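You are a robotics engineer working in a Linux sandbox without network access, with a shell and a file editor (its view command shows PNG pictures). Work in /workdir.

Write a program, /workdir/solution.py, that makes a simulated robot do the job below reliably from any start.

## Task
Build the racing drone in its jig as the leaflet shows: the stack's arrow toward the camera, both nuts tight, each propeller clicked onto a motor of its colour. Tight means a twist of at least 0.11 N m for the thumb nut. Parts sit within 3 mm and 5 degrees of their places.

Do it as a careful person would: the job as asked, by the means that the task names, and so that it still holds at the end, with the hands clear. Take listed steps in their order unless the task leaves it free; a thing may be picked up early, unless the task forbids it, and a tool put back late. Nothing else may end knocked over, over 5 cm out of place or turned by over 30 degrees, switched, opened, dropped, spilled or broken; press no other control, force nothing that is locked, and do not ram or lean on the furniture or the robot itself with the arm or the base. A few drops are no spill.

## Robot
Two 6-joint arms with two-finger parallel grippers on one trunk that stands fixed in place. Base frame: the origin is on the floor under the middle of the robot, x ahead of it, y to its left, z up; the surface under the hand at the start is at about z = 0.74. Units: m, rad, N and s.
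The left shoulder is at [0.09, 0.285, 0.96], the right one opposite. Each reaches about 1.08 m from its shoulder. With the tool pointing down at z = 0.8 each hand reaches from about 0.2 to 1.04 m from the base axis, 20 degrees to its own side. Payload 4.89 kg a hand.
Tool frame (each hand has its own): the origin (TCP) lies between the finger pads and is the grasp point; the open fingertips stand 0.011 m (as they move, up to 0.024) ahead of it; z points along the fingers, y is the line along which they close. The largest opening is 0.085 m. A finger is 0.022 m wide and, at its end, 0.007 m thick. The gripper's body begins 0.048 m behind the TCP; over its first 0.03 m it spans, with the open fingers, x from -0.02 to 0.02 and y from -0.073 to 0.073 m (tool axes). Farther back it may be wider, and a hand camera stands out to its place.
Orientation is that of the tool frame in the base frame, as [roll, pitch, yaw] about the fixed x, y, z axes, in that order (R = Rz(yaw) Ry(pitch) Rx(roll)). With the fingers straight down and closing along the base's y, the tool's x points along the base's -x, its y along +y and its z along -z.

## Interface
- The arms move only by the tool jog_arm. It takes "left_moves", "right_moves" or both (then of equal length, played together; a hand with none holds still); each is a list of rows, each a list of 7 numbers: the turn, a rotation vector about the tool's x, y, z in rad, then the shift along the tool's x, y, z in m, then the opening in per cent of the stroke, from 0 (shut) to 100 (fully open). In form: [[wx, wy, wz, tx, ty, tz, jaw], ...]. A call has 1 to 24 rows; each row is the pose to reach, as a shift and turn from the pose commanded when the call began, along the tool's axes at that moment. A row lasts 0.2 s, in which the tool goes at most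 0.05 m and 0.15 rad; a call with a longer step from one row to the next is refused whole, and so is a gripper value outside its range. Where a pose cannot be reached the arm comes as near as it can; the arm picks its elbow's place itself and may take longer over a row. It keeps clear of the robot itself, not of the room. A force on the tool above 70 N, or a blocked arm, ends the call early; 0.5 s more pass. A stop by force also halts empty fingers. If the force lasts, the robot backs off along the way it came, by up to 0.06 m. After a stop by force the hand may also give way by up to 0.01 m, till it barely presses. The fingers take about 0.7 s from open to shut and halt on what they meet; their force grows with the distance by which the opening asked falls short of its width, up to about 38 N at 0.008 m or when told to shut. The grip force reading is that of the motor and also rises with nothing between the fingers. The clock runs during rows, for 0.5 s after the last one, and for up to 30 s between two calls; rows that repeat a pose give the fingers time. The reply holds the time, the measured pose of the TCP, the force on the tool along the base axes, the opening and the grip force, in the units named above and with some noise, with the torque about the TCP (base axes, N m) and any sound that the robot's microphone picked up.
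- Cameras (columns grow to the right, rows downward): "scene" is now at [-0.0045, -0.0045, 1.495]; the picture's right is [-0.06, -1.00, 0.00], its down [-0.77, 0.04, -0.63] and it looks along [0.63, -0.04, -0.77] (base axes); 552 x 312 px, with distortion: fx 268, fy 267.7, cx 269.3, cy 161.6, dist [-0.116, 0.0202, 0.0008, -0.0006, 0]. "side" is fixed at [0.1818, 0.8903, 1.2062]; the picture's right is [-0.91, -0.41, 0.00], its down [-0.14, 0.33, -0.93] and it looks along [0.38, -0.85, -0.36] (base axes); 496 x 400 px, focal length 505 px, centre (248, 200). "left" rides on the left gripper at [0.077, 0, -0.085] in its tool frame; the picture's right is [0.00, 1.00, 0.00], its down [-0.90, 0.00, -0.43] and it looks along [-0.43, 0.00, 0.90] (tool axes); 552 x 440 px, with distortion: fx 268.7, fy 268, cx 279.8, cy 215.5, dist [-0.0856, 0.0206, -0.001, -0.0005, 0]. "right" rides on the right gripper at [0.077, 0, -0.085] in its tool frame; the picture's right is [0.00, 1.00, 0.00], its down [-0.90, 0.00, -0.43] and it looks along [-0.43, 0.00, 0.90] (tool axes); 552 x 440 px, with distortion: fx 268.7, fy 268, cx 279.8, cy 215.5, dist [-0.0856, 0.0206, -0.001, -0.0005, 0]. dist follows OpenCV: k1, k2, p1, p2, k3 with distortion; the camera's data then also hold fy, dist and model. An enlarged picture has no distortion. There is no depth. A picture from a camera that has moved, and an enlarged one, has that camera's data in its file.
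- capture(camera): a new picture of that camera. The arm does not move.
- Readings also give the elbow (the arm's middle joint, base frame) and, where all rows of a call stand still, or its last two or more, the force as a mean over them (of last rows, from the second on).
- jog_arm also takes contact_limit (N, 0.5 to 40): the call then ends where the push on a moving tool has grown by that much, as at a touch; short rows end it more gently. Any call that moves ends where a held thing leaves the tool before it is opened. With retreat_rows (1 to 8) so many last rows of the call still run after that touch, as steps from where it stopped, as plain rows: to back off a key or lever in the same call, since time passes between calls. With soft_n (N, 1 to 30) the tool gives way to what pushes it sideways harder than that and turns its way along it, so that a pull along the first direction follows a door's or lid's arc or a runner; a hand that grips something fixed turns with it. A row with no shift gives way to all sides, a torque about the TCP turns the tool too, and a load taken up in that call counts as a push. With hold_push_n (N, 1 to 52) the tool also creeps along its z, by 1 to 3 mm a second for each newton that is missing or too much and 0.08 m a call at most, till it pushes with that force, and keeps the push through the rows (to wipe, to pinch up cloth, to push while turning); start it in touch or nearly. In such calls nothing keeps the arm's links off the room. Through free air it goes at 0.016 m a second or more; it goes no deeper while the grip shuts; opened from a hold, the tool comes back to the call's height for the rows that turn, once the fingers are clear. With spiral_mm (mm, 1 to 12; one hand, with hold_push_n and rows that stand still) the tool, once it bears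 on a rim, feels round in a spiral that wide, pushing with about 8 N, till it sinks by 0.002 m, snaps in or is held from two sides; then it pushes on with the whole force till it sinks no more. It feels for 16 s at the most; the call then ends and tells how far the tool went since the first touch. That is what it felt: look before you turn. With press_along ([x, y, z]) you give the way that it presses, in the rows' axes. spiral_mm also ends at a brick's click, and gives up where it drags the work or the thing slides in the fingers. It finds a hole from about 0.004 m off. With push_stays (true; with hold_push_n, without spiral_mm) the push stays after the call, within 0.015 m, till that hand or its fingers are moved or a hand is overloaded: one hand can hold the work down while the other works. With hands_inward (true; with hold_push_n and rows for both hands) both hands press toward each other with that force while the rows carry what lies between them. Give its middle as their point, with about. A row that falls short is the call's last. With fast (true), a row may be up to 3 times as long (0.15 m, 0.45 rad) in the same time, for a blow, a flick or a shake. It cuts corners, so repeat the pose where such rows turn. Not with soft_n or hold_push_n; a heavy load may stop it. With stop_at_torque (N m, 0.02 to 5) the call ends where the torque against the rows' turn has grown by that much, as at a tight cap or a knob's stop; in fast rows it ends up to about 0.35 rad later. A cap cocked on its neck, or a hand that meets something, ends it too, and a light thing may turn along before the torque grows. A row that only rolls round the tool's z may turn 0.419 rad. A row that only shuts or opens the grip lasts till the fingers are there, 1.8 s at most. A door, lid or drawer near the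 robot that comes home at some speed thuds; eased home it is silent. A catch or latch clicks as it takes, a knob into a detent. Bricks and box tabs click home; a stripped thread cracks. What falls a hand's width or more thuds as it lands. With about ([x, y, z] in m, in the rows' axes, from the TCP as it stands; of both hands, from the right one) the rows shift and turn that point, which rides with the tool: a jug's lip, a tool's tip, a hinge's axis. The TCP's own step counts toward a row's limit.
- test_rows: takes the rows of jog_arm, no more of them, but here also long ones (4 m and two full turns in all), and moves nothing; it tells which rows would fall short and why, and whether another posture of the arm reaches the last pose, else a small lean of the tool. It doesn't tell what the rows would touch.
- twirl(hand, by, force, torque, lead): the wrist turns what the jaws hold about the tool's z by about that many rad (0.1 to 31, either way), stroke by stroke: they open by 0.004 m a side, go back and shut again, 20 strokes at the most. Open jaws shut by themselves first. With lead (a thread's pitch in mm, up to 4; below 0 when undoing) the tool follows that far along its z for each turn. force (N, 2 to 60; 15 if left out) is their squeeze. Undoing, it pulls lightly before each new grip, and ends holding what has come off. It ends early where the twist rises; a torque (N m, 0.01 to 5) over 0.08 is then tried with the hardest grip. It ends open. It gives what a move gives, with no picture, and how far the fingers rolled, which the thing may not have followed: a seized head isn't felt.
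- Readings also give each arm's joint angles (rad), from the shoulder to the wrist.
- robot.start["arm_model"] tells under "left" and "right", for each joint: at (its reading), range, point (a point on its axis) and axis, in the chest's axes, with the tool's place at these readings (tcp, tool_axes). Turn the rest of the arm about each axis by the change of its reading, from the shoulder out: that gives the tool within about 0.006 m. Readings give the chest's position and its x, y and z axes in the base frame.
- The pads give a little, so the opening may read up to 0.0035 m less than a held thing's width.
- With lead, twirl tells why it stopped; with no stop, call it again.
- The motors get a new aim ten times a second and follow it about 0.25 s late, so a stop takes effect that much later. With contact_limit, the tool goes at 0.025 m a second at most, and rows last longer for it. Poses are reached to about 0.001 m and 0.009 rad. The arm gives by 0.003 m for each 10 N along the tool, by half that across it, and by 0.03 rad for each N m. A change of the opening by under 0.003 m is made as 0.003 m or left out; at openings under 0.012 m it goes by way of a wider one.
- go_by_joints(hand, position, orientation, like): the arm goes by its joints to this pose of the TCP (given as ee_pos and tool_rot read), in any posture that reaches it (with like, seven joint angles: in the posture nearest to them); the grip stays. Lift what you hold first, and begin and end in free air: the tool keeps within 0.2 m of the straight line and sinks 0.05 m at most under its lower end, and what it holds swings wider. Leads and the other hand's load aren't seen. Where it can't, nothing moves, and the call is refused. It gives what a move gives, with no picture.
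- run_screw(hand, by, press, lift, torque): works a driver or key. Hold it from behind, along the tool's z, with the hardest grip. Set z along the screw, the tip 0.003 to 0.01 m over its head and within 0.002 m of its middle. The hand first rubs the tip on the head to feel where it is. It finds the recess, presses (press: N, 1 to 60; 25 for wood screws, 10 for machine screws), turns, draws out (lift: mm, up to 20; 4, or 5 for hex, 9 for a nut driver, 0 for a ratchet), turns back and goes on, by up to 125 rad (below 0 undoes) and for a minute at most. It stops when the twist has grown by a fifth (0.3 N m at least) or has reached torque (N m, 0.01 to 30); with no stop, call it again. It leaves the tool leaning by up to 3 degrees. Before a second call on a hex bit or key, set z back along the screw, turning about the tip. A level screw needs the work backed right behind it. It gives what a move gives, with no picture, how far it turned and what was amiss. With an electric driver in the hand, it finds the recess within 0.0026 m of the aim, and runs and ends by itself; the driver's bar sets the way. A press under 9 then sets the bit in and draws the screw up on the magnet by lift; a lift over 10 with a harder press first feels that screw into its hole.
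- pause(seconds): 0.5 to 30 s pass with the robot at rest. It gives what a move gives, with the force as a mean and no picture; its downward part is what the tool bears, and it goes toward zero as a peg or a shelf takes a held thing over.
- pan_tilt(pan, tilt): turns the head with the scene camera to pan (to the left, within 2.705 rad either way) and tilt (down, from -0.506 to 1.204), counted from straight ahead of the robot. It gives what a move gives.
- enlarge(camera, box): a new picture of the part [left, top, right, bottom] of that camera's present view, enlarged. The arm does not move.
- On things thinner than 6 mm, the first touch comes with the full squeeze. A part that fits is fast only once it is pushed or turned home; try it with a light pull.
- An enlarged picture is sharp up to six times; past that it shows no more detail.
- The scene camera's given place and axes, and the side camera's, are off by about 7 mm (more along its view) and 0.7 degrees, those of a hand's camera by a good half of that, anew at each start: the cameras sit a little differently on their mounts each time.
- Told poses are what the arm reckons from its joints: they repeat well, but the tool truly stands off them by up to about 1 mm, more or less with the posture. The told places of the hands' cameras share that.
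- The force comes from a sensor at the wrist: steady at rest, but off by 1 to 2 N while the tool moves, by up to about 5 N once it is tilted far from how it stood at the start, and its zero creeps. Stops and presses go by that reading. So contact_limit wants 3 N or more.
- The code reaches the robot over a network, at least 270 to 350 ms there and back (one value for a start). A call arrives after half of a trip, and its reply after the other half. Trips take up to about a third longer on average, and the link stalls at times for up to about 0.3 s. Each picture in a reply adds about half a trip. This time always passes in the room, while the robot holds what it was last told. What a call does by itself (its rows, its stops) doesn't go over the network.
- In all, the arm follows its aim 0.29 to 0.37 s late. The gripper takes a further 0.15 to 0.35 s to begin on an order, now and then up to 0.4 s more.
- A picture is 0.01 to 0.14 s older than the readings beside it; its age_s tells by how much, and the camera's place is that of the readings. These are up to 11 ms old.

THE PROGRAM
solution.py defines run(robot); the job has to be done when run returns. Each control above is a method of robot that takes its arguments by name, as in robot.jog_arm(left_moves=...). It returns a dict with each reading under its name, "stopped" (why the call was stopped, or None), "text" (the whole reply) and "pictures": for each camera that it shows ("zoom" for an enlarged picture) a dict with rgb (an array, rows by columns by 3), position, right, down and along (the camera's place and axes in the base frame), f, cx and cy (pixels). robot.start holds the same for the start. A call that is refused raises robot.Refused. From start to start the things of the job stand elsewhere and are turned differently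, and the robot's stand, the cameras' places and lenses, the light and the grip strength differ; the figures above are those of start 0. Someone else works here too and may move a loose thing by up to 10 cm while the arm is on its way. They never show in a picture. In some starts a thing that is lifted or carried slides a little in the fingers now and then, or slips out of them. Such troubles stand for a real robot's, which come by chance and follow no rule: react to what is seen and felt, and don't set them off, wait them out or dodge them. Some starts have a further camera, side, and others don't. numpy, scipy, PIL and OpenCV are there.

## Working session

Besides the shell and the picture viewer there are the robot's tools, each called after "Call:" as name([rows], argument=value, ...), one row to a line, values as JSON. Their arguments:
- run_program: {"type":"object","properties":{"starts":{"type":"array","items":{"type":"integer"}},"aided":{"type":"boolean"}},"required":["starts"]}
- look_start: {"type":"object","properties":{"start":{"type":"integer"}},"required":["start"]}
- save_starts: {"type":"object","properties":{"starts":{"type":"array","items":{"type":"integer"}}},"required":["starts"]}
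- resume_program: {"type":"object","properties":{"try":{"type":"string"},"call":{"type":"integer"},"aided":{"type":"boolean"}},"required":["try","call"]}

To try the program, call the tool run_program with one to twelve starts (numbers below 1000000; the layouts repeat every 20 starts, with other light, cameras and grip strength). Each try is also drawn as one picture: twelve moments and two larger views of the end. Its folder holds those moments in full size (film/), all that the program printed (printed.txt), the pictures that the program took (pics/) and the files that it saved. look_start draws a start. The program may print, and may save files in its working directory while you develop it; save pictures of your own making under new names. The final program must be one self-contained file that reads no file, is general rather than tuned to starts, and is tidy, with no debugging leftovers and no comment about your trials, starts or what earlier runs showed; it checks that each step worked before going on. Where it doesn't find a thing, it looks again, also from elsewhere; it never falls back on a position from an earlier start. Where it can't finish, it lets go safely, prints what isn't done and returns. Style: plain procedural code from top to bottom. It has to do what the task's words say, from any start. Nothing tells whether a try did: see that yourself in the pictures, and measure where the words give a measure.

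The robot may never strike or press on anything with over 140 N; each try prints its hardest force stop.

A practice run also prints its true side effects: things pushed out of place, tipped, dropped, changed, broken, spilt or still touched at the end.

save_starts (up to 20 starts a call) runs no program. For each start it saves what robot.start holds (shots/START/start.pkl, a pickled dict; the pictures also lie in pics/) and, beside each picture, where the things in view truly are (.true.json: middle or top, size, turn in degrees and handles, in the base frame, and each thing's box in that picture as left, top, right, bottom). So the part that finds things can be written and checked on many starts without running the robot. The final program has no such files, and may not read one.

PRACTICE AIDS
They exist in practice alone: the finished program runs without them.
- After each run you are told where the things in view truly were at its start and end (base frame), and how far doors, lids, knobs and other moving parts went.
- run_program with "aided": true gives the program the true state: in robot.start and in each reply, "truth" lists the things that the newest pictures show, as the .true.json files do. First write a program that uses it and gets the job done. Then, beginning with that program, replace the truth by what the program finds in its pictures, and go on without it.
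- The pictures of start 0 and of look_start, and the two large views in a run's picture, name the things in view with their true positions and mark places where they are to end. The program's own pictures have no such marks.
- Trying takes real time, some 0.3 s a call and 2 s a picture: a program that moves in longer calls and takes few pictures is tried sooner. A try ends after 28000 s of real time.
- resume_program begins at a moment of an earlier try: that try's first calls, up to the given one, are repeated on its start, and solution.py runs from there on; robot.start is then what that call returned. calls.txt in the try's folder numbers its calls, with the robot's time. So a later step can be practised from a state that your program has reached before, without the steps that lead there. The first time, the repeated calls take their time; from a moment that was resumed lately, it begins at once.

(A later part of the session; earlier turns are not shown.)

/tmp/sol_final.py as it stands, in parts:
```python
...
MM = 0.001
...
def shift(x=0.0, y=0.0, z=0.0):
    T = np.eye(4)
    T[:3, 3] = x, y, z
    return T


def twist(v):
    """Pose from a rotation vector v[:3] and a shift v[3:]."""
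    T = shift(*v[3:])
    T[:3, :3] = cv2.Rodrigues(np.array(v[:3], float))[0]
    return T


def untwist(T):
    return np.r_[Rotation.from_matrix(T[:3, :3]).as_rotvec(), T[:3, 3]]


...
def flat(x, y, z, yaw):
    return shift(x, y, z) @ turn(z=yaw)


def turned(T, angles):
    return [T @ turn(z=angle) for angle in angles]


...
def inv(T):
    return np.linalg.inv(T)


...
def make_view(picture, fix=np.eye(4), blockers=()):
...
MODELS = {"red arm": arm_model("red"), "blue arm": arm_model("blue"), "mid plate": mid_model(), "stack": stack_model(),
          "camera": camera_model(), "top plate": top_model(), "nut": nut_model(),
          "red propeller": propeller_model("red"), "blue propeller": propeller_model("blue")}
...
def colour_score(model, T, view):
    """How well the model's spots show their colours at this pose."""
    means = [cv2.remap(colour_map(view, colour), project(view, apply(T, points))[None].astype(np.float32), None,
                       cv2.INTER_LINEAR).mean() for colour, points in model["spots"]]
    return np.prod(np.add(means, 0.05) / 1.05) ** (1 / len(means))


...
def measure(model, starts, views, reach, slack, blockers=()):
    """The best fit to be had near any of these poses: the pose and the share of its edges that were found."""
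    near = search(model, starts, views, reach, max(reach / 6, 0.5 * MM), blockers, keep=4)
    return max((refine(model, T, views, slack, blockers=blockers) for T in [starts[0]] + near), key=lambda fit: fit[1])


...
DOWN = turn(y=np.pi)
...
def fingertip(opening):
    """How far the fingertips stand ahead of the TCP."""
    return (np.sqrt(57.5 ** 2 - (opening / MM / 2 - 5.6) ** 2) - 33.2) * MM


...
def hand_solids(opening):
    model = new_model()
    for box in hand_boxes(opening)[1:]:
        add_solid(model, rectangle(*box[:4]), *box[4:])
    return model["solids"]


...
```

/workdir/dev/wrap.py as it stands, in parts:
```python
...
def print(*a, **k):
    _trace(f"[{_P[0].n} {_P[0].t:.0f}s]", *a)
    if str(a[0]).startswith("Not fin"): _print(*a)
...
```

View /tmp/m4.png

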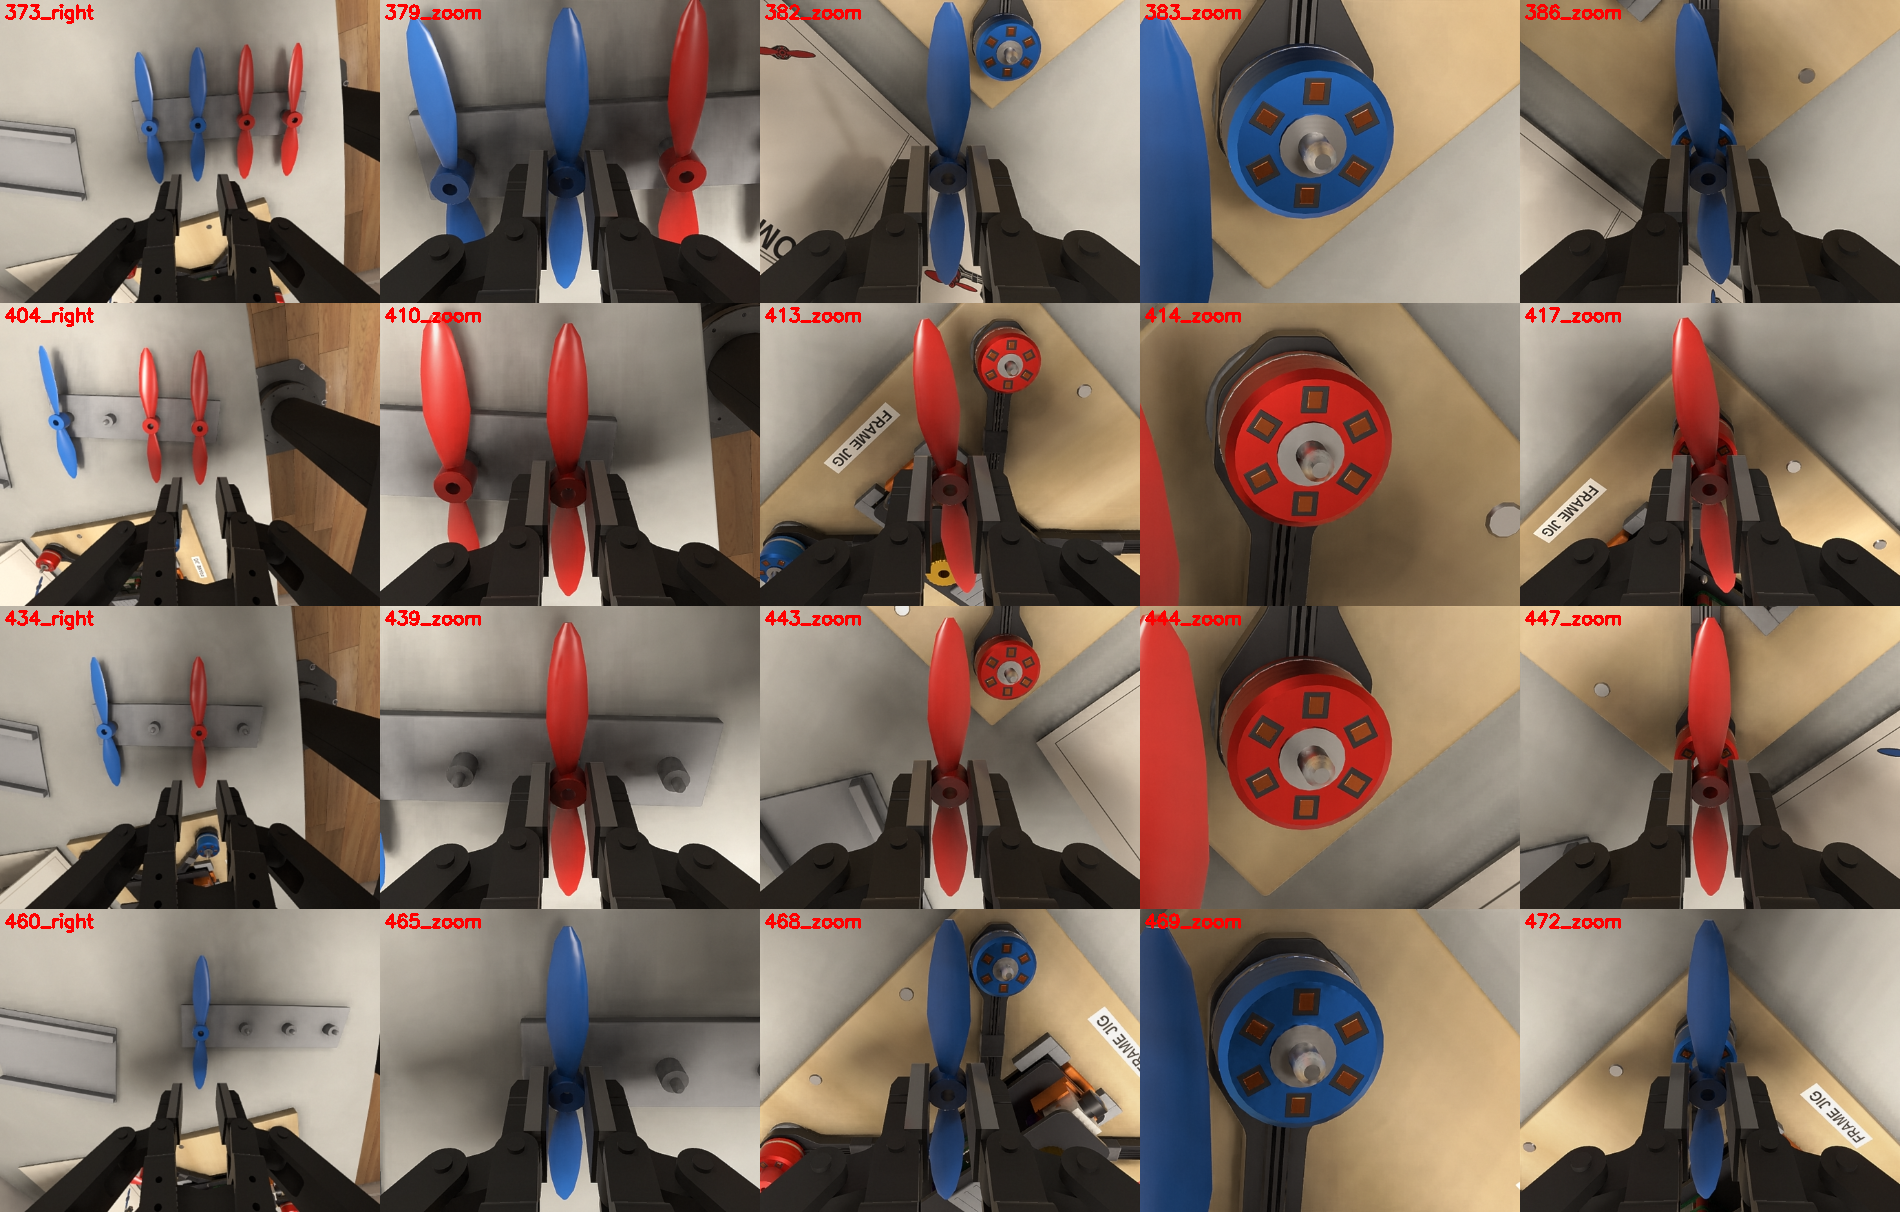

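```bash
cd /workdir; for r in runs/03[23]_*; do awk -v r=${r##*start} '/take .*propeller/{p=1} /take .*(arm|plate|stack|camera|nut)/{p=0} p&&/in hand/{print r, $0}' $r/trace.txt; done | awk '{s=$0; match(s,/\] [01]\.[0-9]+ \[/); v=substr(s,RSTART+2,RLENGTH-4); print v, s}' | sort -n | cut -c1-170 | awk 'NR<=16 || NR%30==0'; cat runs/034_start104/pics/386_zoom.json; echo; python3 - <<'EOF'
import cv2,glob,numpy as np
fs=sorted(glob.glob('/workdir/runs/034_start111/pics/*_left.png')+glob.glob('/workdir/runs/034_start111/pics/*_right.png'))[:12]
t=[cv2.putText(cv2.imread(f),f.split('/')[-1][:-4],(4,18),0,0.6,(0,0,255),2) for f in fs]
cv2.imwrite('/tmp/m5.png',cv2.resize(np.vstack([np.hstack(t[i:i+4]) for i in range(0,12,4)]),None,fx=0.85,fy=0.85))
EOF
```

```text
0.35 95 [334 1013s] in hand [0.35, 0.4, 0.42] 0.35 [-0.1  0.5  5.6  0.   0.1  1.1] open 0.0148
0.43 86 [368 1029s] in hand [0.43, 0.47, 0.5] 0.43 [ 0.  -0.7 -4.3 -0.  -0.1  0.4] open 0.0148
0.44 82 [359 1161s] in hand [0.44, 0.49, 0.5] 0.44 [ 0.2  0.9  2.5  0.   0.  -0.2] open 0.0148
0.45 95 [338 1018s] in hand [0.45, 0.5, 0.54] 0.45 [-0.   1.   4.7  0.   0.   0. ] open 0.0148
0.46 103 [354 1053s] in hand [0.46, 0.46, 0.5] 0.46 [-0.2 -0.7 -5.1 -0.  -0.   1.1] open 0.0147
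0.47 82 [409 1250s] in hand [0.47, 0.49, 0.58] 0.47 [ 0.   0.9  2.6  0.  -0.1  0.1] open 0.0148
0.48 91 [321 1016s] in hand [0.48, 0.49, 0.59] 0.48 [-0.1 -1.7  4.2 -0.7  0.5  0. ] open 0.0148
0.48 95 [387 1109s] in hand [0.48, 0.54, 0.57] 0.48 [-0.3 -0.4 -2.4 -0.  -0.1  0.2] open 0.0148
0.49 82 [355 1156s] in hand [0.49, 0.49, 0.46] 0.49 [0.2 0.1 0.4 0.  0.2 0.4] open 0.0148
0.49 85 [379 1066s] in hand [0.49, 0.52, 0.56] 0.49 [ 0.9  0.4 -0.8  0.   0.2  0. ] open 0.0149
0.49 91 [402 1151s] in hand [0.49, 0.54, 0.57] 0.49 [-0.3  0.7  0.4 -0.  -0.  -0.1] open 0.0148
0.5 103 [358 1058s] in hand [0.5, 0.48, 0.51] 0.5 [-0.1 -1.1 -0.2 -0.  -0.  -0. ] open 0.0147
0.5 91 [398 1146s] in hand [0.5, 0.51, 0.53] 0.5 [-0.1 -0.6  7.2 -0.   0.2  0.2] open 0.0148
0.51 90 [415 1132s] in hand [0.51, 0.54, 0.56] 0.51 [ 0.5  0.5 -5.   0.   0.  -0.1] open 0.0147
0.51 91 [353 1070s] in hand [0.51, 0.53, 0.55] 0.51 [ 0.5 -0.2  3.8 -0.   0.1  0.1] open 0.0148
0.52 95 [358 1059s] in hand [0.52, 0.59, 0.61] 0.52 [ 0.8  0.1  2.7 -0.6 -0.2 -0. ] open 0.0148
0.56 100 [308 996s] in hand [0.56, 0.6, 0.65] 0.56 [ 0.3 -1.3 -6.2  0.3 -0.6 -0. ] open 0.0149
0.58 90 [343 1007s] in hand [0.58, 0.6, 0.61] 0.58 [ 0.2  1.1 -4.7  0.   0.   0.1] open 0.0147
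0.6 82 [376 1190s] in hand [0.6, 0.62, 0.62] 0.6 [-0.  -2.7 -3.2  0.2  0.1  0. ] open 0.0148
0.62 88 [294 921s] in hand [0.62, 0.65, 0.68] 0.62 [ 0.1 -1.  -5.3  0.4 -0.1  0. ] open 0.0147
0.64 81 [438 1155s] in hand [0.64, 0.71, 0.75] 0.64 [ 0.1  1.8  0.2  0.  -0.   0.3] open 0.0147
0.66 84 [319 1036s] in hand [0.55, 0.66, 0.67] 0.66 [ -1.4 -11.8   2.6  -0.   -0.3   1.1] open 0.0148
0.67 99 [342 1021s] in hand [0.67, 0.68, 0.72] 0.67 [-0.4 -0.7 -0.  -0.   0.   0.1] open 0.0147
0.69 88 [352 1022s] in hand [0.69, 0.69, 0.71] 0.69 [ 0.5 -1.9 -5.8 -0.   0.1  0. ] open 0.0147
0.72 103 [351 1047s] in hand [0.72, 0.72, 0.77] 0.72 [ 0.4  0.5 -1.3  0.4  0.2 -0. ] open 0.0147
{"position": [0.5631, 0.0026, 0.9004], "right": [-0.7097, 0.7045, 0.0022], "down": [0.6412, 0.6445, 0.4165], "along": [0.292, 0.297, -0.9092], "f": 511.7, "cx": 253.8, "cy": 141.4, "age_s": 0.026}
```

View /tmp/m5.png

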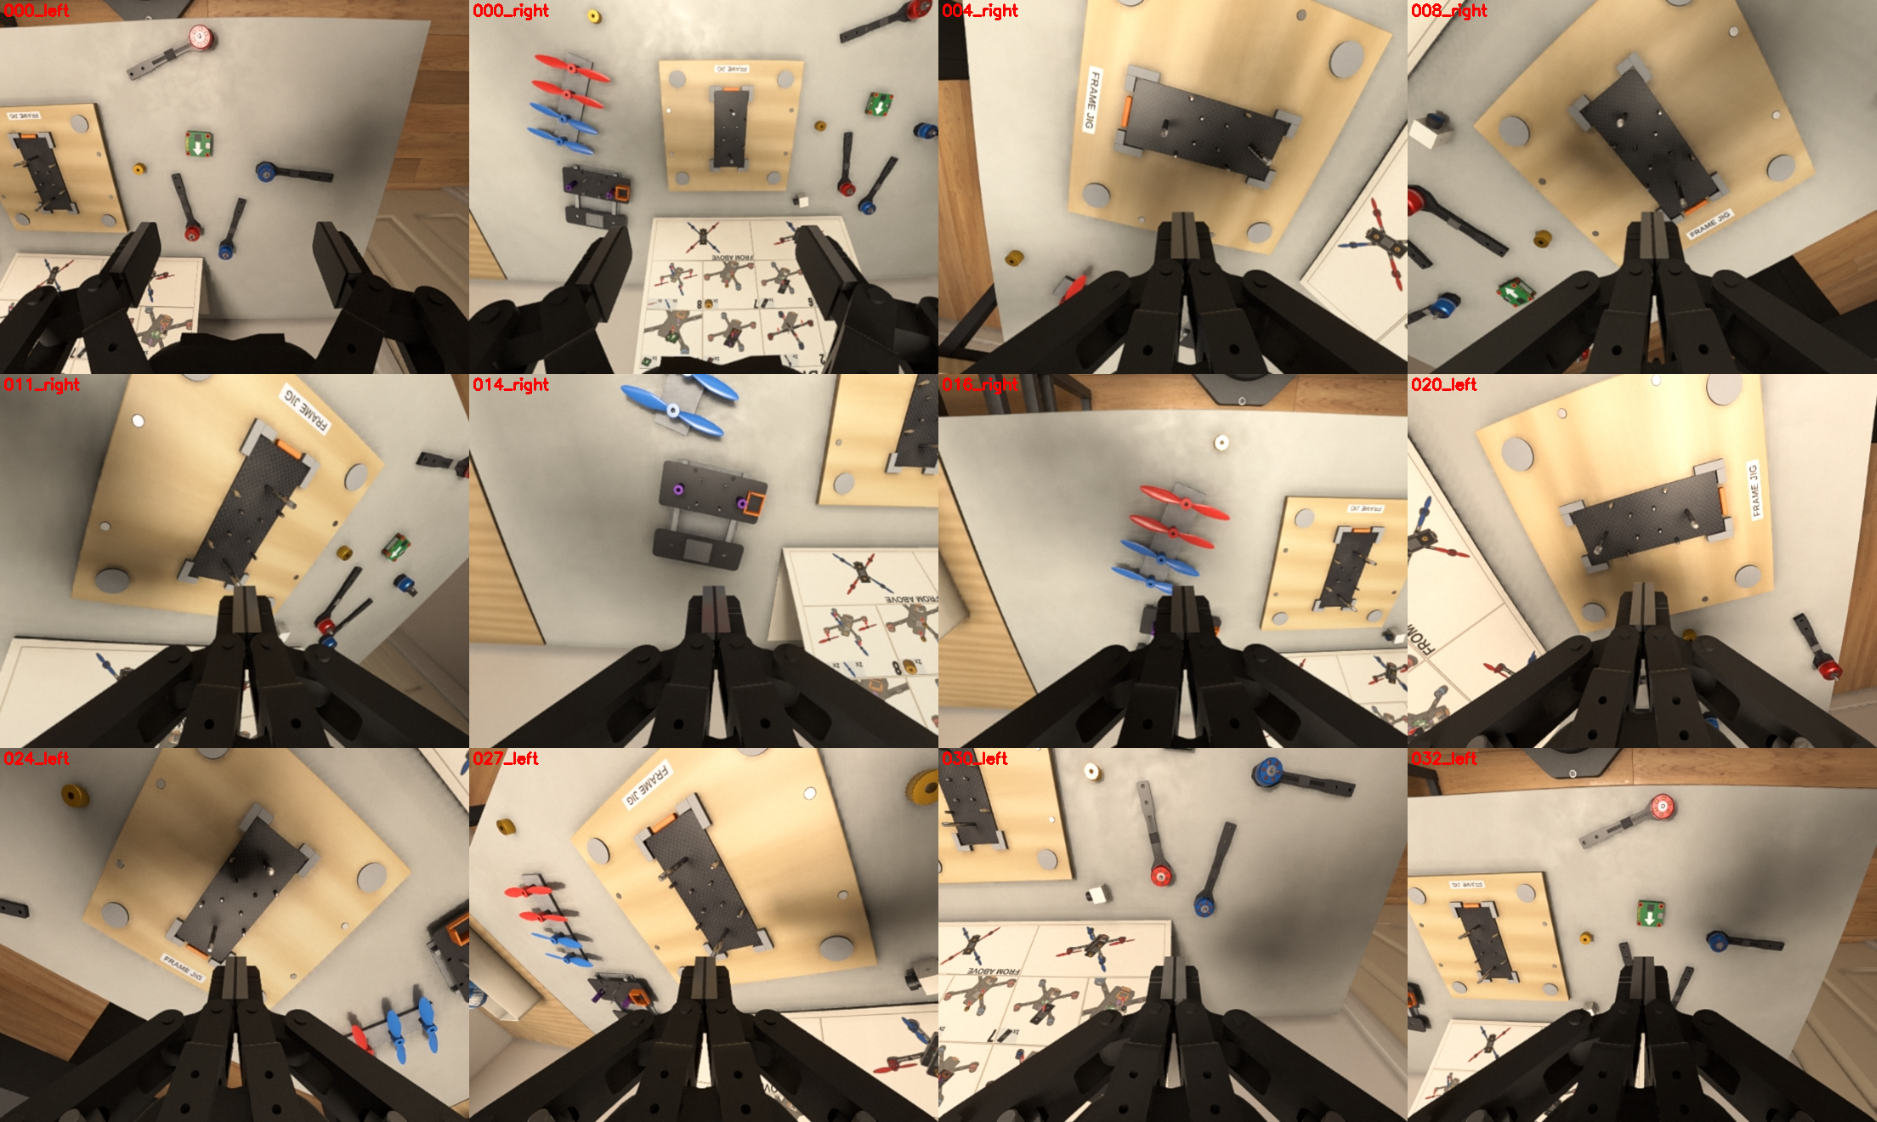

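```bash
cd /workdir/dev; cat > t26.py <<'EOF'
from t10 import *
import glob, json
def load(f):
    p=json.load(open(f[:-4]+'.json')); p['rgb']=cv2.imread(f)[...,::-1].copy(); return p
MOUNT=np.eye(4); MOUNT[:3,:3]=Rotation.from_matrix(np.c_[(0,1,0),(-0.9,0,-0.43),(-0.43,0,0.9)]).as_matrix(); MOUNT[:3,3]=0.077,0,-0.085
def view_of(f):
    v=make_view(load(f)); v['tool']=v['told']@inv(MOUNT); v['blockers']=[(hand_solids(0.0148),v['tool'])]; return v
def fits_of(model,view,inhand):
    now, pads = view["tool"] @ inhand, view["tool"] @ shift(z=fingertip(0.0148) - 3 * MM)
    slid = [pads @ twist((0, pitch, 0, 0, 0, sink)) @ inv(pads) @ now for pitch in np.arange(-0.2, 0.21, 0.025) for sink in np.arange(-1, 5.1, 0.75) * MM]
    fits = [measure(model, [now], [view], 0, (0.005, 0.005, 0.01, 0.05*MM, 2 * MM, 2*MM)),
            measure(model, [now] + slid, [view], 0, (0.01, 0.02, 0.01, 0.05 * MM, 2 * MM, 2 * MM)),
            measure(model, [now] + slid[::4], [view], 5 * MM, (0.02, 0.05, 0.03, 3 * MM, 2 * MM, MM)),
            measure(model, [now] + turned(now, np.arange(-0.3,0.31,0.015)), [view], 0, (0.005, 0.005, 0.02, 0.5 * MM, 2 * MM, 2 * MM))]
    return now,fits
for s in map(int,sys.argv[1:]):
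    fs=sorted(glob.glob(f'/workdir/runs/034_start{s}/pics/*_zoom.png'))[-22:]
    inhand=None
    for f in fs:
        j=json.load(open(f[:-4]+'.json')); im=cv2.imread(f)
        if not (470<j['f']<560): continue
        v=view_of(f); nominal=inv(flat(0,0,1.5*MM,0)@DOWN@shift(z=-fingertip(0.015)))
        cs={c:colour_score({'spots':MODELS[c+' propeller']['spots'][:1]},v['tool']@nominal,v) for c in('red','blue')}
        c=max(cs,key=cs.get)
        if cs[c]<0.3: continue
        m=MODELS[c+' propeller']; n=int(f.split('/')[-1][:3])
        if inhand is None or n-last>12:
            T,sh=max((measure(m,turned(v['tool']@shift(z=dz*MM)@nominal,(0,-.02,.02)),[v],6*MM,(0.02,0.02,0.02,3*MM,3*MM,3*MM)) for dz in (-4,0,4)),key=lambda a:a[1]); inhand=inv(v['tool'])@T
            print(s,n,c,'fresh',round(sh,2),flush=True)
        else:
            now,fits=fits_of(m,v,inhand); k=np.argmax([a[1]-d for a,d in zip(fits,(0,0.08,0.12,0.08))])
            print(s,n,'   ',[round(float(a[1]),2) for a in fits],k,(untwist(inv(now)@fits[k][0])*1000).round(1),'| spin',(untwist(inv(now)@fits[3][0])*1000).round(1),flush=True)
            inhand=inv(v['tool'])@fits[k][0]
        last=n
EOF
(python3 t26.py 104 105 106 107 108 109 > /tmp/a0.txt 2>&1 & python3 t26.py 110 111 112 113 114 115 > /tmp/a1.txt 2>&1; wait); cat /tmp/a0.txt /tmp/a1.txt | cut -c1-160
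```

```text
104 379 blue fresh 0.63
104 382     [0.7, 0.72, 0.74, 0.71] 0 [-0.2 -0.3  0.   0.  -0.   0.2] | spin [-0.3 -0.3  0.1  0.1 -0.   0.2]
104 386     [0.49, 0.53, 0.54, 0.76] 3 [-0.6  1.4 98.4  0.  -0.   0.3] | spin [-0.6  1.4 98.4  0.  -0.   0.3]
104 410 red fresh 0.67
104 413     [0.42, 0.51, 0.49, 0.68] 3 [ -0.3   1.5 124.9  -0.   -0.    0.9] | spin [ -0.3   1.5 124.9  -0.   -0.    0.9]
104 417     [0.79, 0.83, 0.82, 0.79] 0 [-0.9  0.3  0.2 -0.   0.   0.1] | spin [-0.9  0.5  0.1 -0.   0.   0.1]
104 439 red fresh 0.66
104 443     [0.72, 0.74, 0.73, 0.74] 0 [-0.1  1.3  0.5 -0.   0.   0.1] | spin [-0.2  1.5  0.5 -0.1  0.   0.2]
104 447     [0.76, 0.78, 0.77, 0.76] 0 [ 0.   1.  -0.3 -0.  -0.   0. ] | spin [-0.   1.4 -0.  -0.2 -0.   0.2]
104 465 blue fresh 0.6
104 468     [0.7, 0.71, 0.7, 0.7] 0 [-0.3 -0.4 -1.1  0.  -0.   0.2] | spin [-0.3 -0.5 -1.1  0.  -0.   0.2]
104 472     [0.71, 0.71, 0.75, 0.71] 0 [-0.3 -0.4  0.7  0.   0.   0.1] | spin [-0.4 -0.5  0.5  0.1 -0.  -0. ]
106 342 blue fresh 0.65
106 345     [0.57, 0.58, 0.59, 0.57] 0 [-0.1  0.   0.9  0.  -0.1 -0. ] | spin [-0.3 -0.4  1.   0.1 -0.1 -0.2]
106 349     [0.63, 0.64, 0.63, 0.64] 0 [-0.2 -0.6  0.5 -0.   0.  -0.1] | spin [-0.2 -0.6  0.6 -0.   0.  -0. ]
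106 368 red fresh 0.76
106 371     [0.67, 0.67, 0.68, 0.68] 0 [ 0.7 -0.8  0.1 -0.   0.1  0.1] | spin [ 0.6 -0.6  0.3 -0.1  0.1  0.2]
106 375     [0.68, 0.72, 0.73, 0.68] 0 [ 0.  -2.3 -2.  -0.  -0.1  0.2] | spin [ 0.1 -2.5 -1.3 -0.2 -0.1  0.5]
106 392 red fresh 0.78
106 395     [0.68, 0.69, 0.71, 0.69] 0 [ 0.9 -0.6  0.8 -0.  -0.   0.1] | spin [ 0.8 -0.2  0.8 -0.1 -0.   0.2]
106 400     [0.69, 0.69, 0.68, 0.69] 0 [ 0.6 -0.   0.2 -0.  -0.   0. ] | spin [ 0.6  0.4  0.1 -0.1  0.   0.1]
106 418 blue fresh 0.61
106 421     [0.48, 0.51, 0.55, 0.5] 0 [ 0.1 -0.9  3.7 -0.   0.   0. ] | spin [-0.1 -0.5  4.  -0.1  0.   0.2]
106 425     [0.58, 0.6, 0.64, 0.61] 0 [ 0.5 -2.  -1.2 -0.  -0.2  0.2] | spin [ 0.3 -1.6  0.1 -0.3 -0.1  0.6]
107 380 red fresh 0.67
107 384     [0.62, 0.67, 0.67, 0.62] 0 [ 0.6 -0.4 -0.  -0.   0.  -0. ] | spin [ 0.6 -0.1 -0.1 -0.1  0.   0.1]
108 362 blue fresh 0.61
108 365     [0.64, 0.65, 0.67, 0.64] 0 [-1.1 -1.2 -0.7 -0.   0.1  0.1] | spin [ 0.1 -1.9 -8.1 -0.2  0.3  0.5]
108 369     [0.65, 0.67, 0.68, 0.64] 0 [-1.1 -0.1  0.2 -0.   0.  -0.1] | spin [-1.   0.2  0.2 -0.1  0.   0. ]
108 388 red fresh 0.64
108 392     [0.57, 0.57, 0.58, 0.57] 0 [ 0.1 -0.7 -2.1 -0.   0.1 -0. ] | spin [ 0.  -0.6 -1.9 -0.1  0.1  0.1]
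108 396     [0.58, 0.58, 0.6, 0.58] 0 [-0.6 -0.6 -1.8 -0.  -0.1  0. ] | spin [-0.5 -0.4 -2.4  0.  -0.  -0. ]
108 418 red fresh 0.63
108 421     [0.64, 0.63, 0.65, 0.65] 0 [-0.5 -0.6 -0.2 -0.   0.1  0.1] | spin [ 1.  -0.1 -7.6 -0.   0.3  0.1]
108 426     [0.64, 0.65, 0.64, 0.64] 0 [-0.7 -0.4  0.3 -0.  -0.   0.1] | spin [-0.5 -0.   0.1 -0.1 -0.   0.2]
108 442 blue fresh 0.57
108 445     [0.57, 0.58, 0.55, 0.57] 0 [ 0.  -0.3  1.2  0.   0.1  0.2] | spin [-0.1  0.2  2.1  0.2  0.1 -0.1]
108 449     [0.58, 0.58, 0.62, 0.59] 0 [-0.5 -1.1  0.2  0.  -0.  -0. ] | spin [-0.5 -1.   0.3  0.  -0.  -0.1]
109 336 blue fresh 0.69
109 340     [0.73, 0.75, 0.73, 0.72] 0 [-0.4 -1.   0.4 -0.   0.  -0.1] | spin [-0.3 -0.5  0.4 -0.1  0.  -0. ]
109 363 red fresh 0.69
109 367     [0.68, 0.74, 0.73, 0.7] 0 [ 0.1 -0.1 -0.8  0.  -0.   0. ] | spin [ 0.1 -0.2 -1.   0.1 -0.  -0.1]
109 391 red fresh 0.7
109 395     [0.73, 0.73, 0.72, 0.72] 0 [ 0.1  0.  -0.3 -0.  -0.  -0. ] | spin [ 0.1  0.  -0.3 -0.  -0.  -0. ]
109 414 blue fresh 0.63
109 418     [0.69, 0.71, 0.71, 0.69] 0 [-0.  -0.6  0.5 -0.   0.   0.1] | spin [-0.  -0.6  0.5 -0.   0.   0.1]
110 360 blue fresh 0.73
110 363     [0.55, 0.58, 0.58, 0.57] 0 [ 0.3 -0.3  2.4  0.   0.1  0.2] | spin [ 0.2 -0.5  0.3  0.   0.   0.1]
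110 367     [0.62, 0.63, 0.66, 0.63] 0 [-0.   0.3 -0.9 -0.  -0.1 -0. ] | spin [-0.1  0.9 -1.9 -0.2 -0.1  0.2]
110 390 red fresh 0.73
110 393     [0.64, 0.64, 0.65, 0.64] 0 [-0.2 -0.2  1.4 -0.   0.1  0.2] | spin [-0.2 -0.   1.3 -0.1  0.1  0.3]
110 397     [0.7, 0.69, 0.72, 0.7] 0 [ 0.1 -0.1  2.1 -0.   0.1  0.2] | spin [0.1 0.1 2.3 0.  0.1 0.1]
110 415 red fresh 0.74
110 418     [0.6, 0.62, 0.69, 0.6] 0 [0.3 0.2 1.  0.  0.1 0.1] | spin [0.3 0.2 1.  0.  0.1 0.1]
110 423     [0.64, 0.66, 0.63, 0.61] 0 [ 0.6 -0.8 -0.4 -0.   0.  -0.1] | spin [ 0.2 -0.7 -0.2 -0.3  0.   0.2]
110 441 blue fresh 0.72
110 444     [0.54, 0.6, 0.6, 0.58] 0 [ 0.2 -0.5  3.3  0.   0.2  0.2] | spin [ 0.1 -0.6  3.2  0.1  0.2  0. ]
110 448     [0.61, 0.63, 0.64, 0.64] 0 [0.1 0.1 0.7 0.  0.  0.1] | spin [ 0.1 -1.2 -0.7  0.  -0.   0.1]
112 339 blue fresh 0.71
112 342     [0.63, 0.67, 0.66, 0.65] 0 [-0.3  1.7 -0.   0.   0.   0.2] | spin [-0.3  1.4  0.   0.1  0.   0.1]
112 346     [0.68, 0.68, 0.69, 0.67] 0 [-0.4  1.   0.4 -0.  -0.  -0.1] | spin [-0.4  1.2  0.5 -0.  -0.  -0. ]
112 364 red fresh 0.68
112 367     [0.47, 0.5, 0.5, 0.73] 3 [ 0.8  0.2 75.7  0.2 -0.1  0.6] | spin [ 0.8  0.2 75.7  0.2 -0.1  0.6]
112 372     [0.7, 0.71, 0.74, 0.69] 0 [ 0.5  0.1 -0.6  0.  -0.  -0. ] | spin [ 0.5  0.  -0.8  0.1 -0.  -0.1]
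112 417 blue fresh 0.74
112 420     [0.54, 0.59, 0.61, 0.55] 0 [ 0.2 -0.2  0.2  0.   0.   0.2] | spin [ 0.2 -0.3  0.2  0.   0.   0.2]
112 424     [0.72, 0.74, 0.74, 0.74] 0 [-0.3  1.   0.4  0.   0.   0.2] | spin [-0.4  0.9  0.5  0.1  0.   0. ]
113 405 blue fresh 0.66
113 408     [0.68, 0.68, 0.68, 0.68] 0 [ 0.  -0.5 -0.3  0.  -0.   0.1] | spin [ 0.  -0.6 -0.2  0.  -0.   0.1]
113 412     [0.69, 0.69, 0.68, 0.69] 0 [-0.5 -0.1  0.3  0.   0.  -0.1] | spin [-0.5 -0.2  0.3  0.   0.  -0.1]
113 481 blue fresh 0.61
113 484     [0.56, 0.58, 0.61, 0.56] 0 [ 0.6  0.3 -0.3  0.  -0.1  0.3] | spin [ 0.4  0.  -0.5  0.2 -0.1  0.2]
113 488     [0.63, 0.65, 0.68, 0.66] 0 [0.5 0.3 0.7 0.  0.  0.1] | spin [ 0.4 -0.   0.7  0.1  0.  -0. ]
114 408 blue fresh 0.6
114 412     [0.52, 0.55, 0.55, 0.5] 0 [-0.6 -0.7  0.8 -0.   0.1 -0.3] | spin [-0.5 -0.4  1.3 -0.3  0.   0. ]
114 434 red fresh 0.62
114 457 red fresh 0.57
114 460     [0.59, 0.59, 0.62, 0.59] 0 [ 0.7 -0.3 -4.8 -0.  -0.   0. ] | spin [ 0.6 -0.3 -4.9 -0.1 -0.   0.1]
114 464     [0.6, 0.63, 0.62, 0.61] 0 [ 0.2  0.8 -0.3  0.  -0.  -0.1] | spin [ 0.3  0.7  4.3 -0.1 -0.  -0. ]
114 486 blue fresh 0.55
115 352 blue fresh 0.5
115 355     [0.51, 0.51, 0.55, 0.53] 0 [-0.7  0.2 -3.3 -0.  -0.1  0.2] | spin [-0.7  0.  -4.4 -0.1 -0.1  0.4]
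115 359     [0.49, 0.53, 0.57, 0.5] 0 [-0.3  0.5 -0.8 -0.   0.  -0. ] | spin [-0.3  0.6 -1.  -0.1  0.   0.1]
115 383 red fresh 0.56
115 387     [0.52, 0.53, 0.52, 0.52] 0 [-0.1 -1.7 -1.4 -0.  -0.1  0.2] | spin [-0.1 -1.6 -1.5 -0.  -0.1  0.2]
115 411 red fresh 0.64
115 436 blue fresh 0.6
115 441     [0.56, 0.58, 0.61, 0.58] 0 [-0.3 -0.1  0.2 -0.   0.   0.1] | spin [ 0.5 -1.6  6.8 -0.2  0.3  0.5]
```

```bash
cd /workdir/dev; sed -i "s/if not (470<j\['f'\]<560): continue/if not (420<j['f']<700): continue/" t26.py; python3 t26.py 105 111 107 | cut -c1-150; python3 - <<'EOF'
import cv2,glob,numpy as np
fs=sorted(glob.glob('/workdir/runs/034_start105/pics/*.png'))[-20:]
t=[cv2.putText(cv2.resize(cv2.imread(f),(300,240)),f.split('/')[-1][:-4],(4,18),0,0.6,(0,0,255),2) for f in fs]
cv2.imwrite('/tmp/m4.png',np.vstack([np.hstack(t[i:i+5]) for i in range(0,20,5)]))
EOF
```

```text
105 332 blue fresh 0.72
105 335     [0.62, 0.61, 0.63, 0.63] 0 [-0.4 -0.8  0.2 -0.  -0.   0. ] | spin [-0.5 -0.7 -0.4 -0.1 -0.   0.2]
105 339     [0.62, 0.63, 0.63, 0.61] 0 [-0.7 -0.4 -0.1 -0.   0.  -0. ] | spin [-0.6 -0.2 -1.3 -0.3  0.   0.3]
105 356 red fresh 0.71
105 360     [0.76, 0.76, 0.75, 0.75] 0 [ 0.7 -0.1 -0.7 -0.  -0.1  0. ] | spin [ 0.6 -0.4 -0.5 -0.1 -0.1  0.1]
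105 364     [0.73, 0.74, 0.76, 0.74] 0 [ 0.6 -0.5 -0.4 -0.   0.   0. ] | spin [ 0.6 -0.7 -0.1 -0.1  0.   0.2]
105 387 red fresh 0.71
105 391     [0.68, 0.69, 0.69, 0.69] 0 [ 0.7 -0.4 -1.  -0.  -0.1 -0.1] | spin [ 0.7 -0.3 -0.6 -0.2 -0.   0.2]
105 395     [0.71, 0.71, 0.74, 0.72] 0 [ 0.8 -0.4  1.3 -0.   0.1  0. ] | spin [ 0.8  0.1  1.4 -0.2  0.1  0.2]
105 412 blue fresh 0.65
105 415     [0.63, 0.7, 0.7, 0.63] 0 [ 0.1 -1.6  1.2 -0.   0.1  0. ] | spin [ 0.1 -1.4  0.4 -0.2  0.1  0.4]
105 419     [0.55, 0.54, 0.58, 0.69] 3 [-0.6 -1.2 72.1 -0.2 -0.   0.9] | spin [-0.6 -1.2 72.1 -0.2 -0.   0.9]
111 344 blue fresh 0.64
111 347     [0.59, 0.62, 0.62, 0.59] 0 [ 0.2 -1.1 -3.3 -0.   0.   0.1] | spin [ 0.2 -0.7  0.3 -0.   0.   0.1]
111 351     [0.66, 0.67, 0.69, 0.66] 0 [-0.  -0.2  3.7  0.  -0.  -0.1] | spin [-0.  -0.3  3.9  0.  -0.  -0.1]
111 373 red fresh 0.63
111 376     [0.6, 0.61, 0.66, 0.6] 0 [ 0.  -0.4 -3.  -0.  -0.   0.1] | spin [ 0.  -0.5 -2.3 -0.2 -0.   0.3]
111 380     [0.63, 0.65, 0.65, 0.64] 0 [-0.3 -0.2 -1.1 -0.  -0.1 -0.1] | spin [-0.3 -0.  -1.7  0.1 -0.  -0.1]
111 400 red fresh 0.62
111 403     [0.62, 0.63, 0.62, 0.61] 0 [ 0.9 -0.  -2.9 -0.  -0.  -0.1] | spin [ 0.9 -0.1 -2.3 -0.2 -0.   0.1]
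111 407     [0.63, 0.63, 0.63, 0.63] 0 [ 0.7  0.1  0.9 -0.  -0.   0.1] | spin [ 0.6  0.2  0.7 -0.1 -0.   0.2]
111 424 blue fresh 0.64
111 427     [0.6, 0.59, 0.57, 0.6] 0 [-0.3  0.3 -2.7  0.  -0.1 -0. ] | spin [-0.3  0.2 -2.6  0.  -0.1 -0. ]
111 431     [0.6, 0.6, 0.63, 0.62] 0 [-0.5 -0.5  2.5 -0.   0.1 -0. ] | spin [-0.4 -0.4  3.2 -0.1  0.1  0.1]
107 325 blue fresh 0.64
107 328     [0.65, 0.65, 0.64, 0.66] 0 [-0.8  0.4 -1.5 -0.   0.1  0.1] | spin [-0.7  0.6 -2.  -0.1  0.1  0.2]
107 332     [0.68, 0.69, 0.71, 0.69] 0 [-1.1 -0.1 -0.3 -0.   0.   0. ] | spin [-1.1  0.2 -0.3 -0.1  0.   0.2]
107 350 red fresh 0.65
107 353     [0.58, 0.58, 0.58, 0.58] 0 [ 0.2 -0.9 -3.5 -0.  -0.  -0. ] | spin [ 0.1 -0.8 -4.1 -0.1 -0.   0.1]
107 357     [0.61, 0.61, 0.61, 0.62] 0 [-0.2 -0.5 -1.  -0.  -0.1  0. ] | spin [-0.2 -0.3 -1.1 -0.1 -0.1  0.1]
107 376 red fresh 0.62
107 380     [0.59, 0.62, 0.64, 0.63] 0 [ 0.8 -0.7 -2.  -0.   0.1  0.1] | spin [ 1.  -0.6 -0.7 -0.3  0.   0.5]
107 384     [0.64, 0.63, 0.63, 0.63] 0 [ 1.   0.  -0.1 -0.  -0.  -0. ] | spin [ 0.8 -0.3  2.3 -0.4 -0.   0.5]
107 410 blue fresh 0.64
107 413     [0.47, 0.5, 0.56, 0.51] 0 [ 0.2 -0.3  1.7  0.   0.1  0. ] | spin [ 0.1  1.2  3.9  0.3  0.2 -0.5]
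107 417     [0.61, 0.63, 0.64, 0.61] 0 [-0.1 -0.4  0.4  0.   0.   0.1] | spin [-0.1 -0.6  0.5  0.1  0.  -0. ]
```

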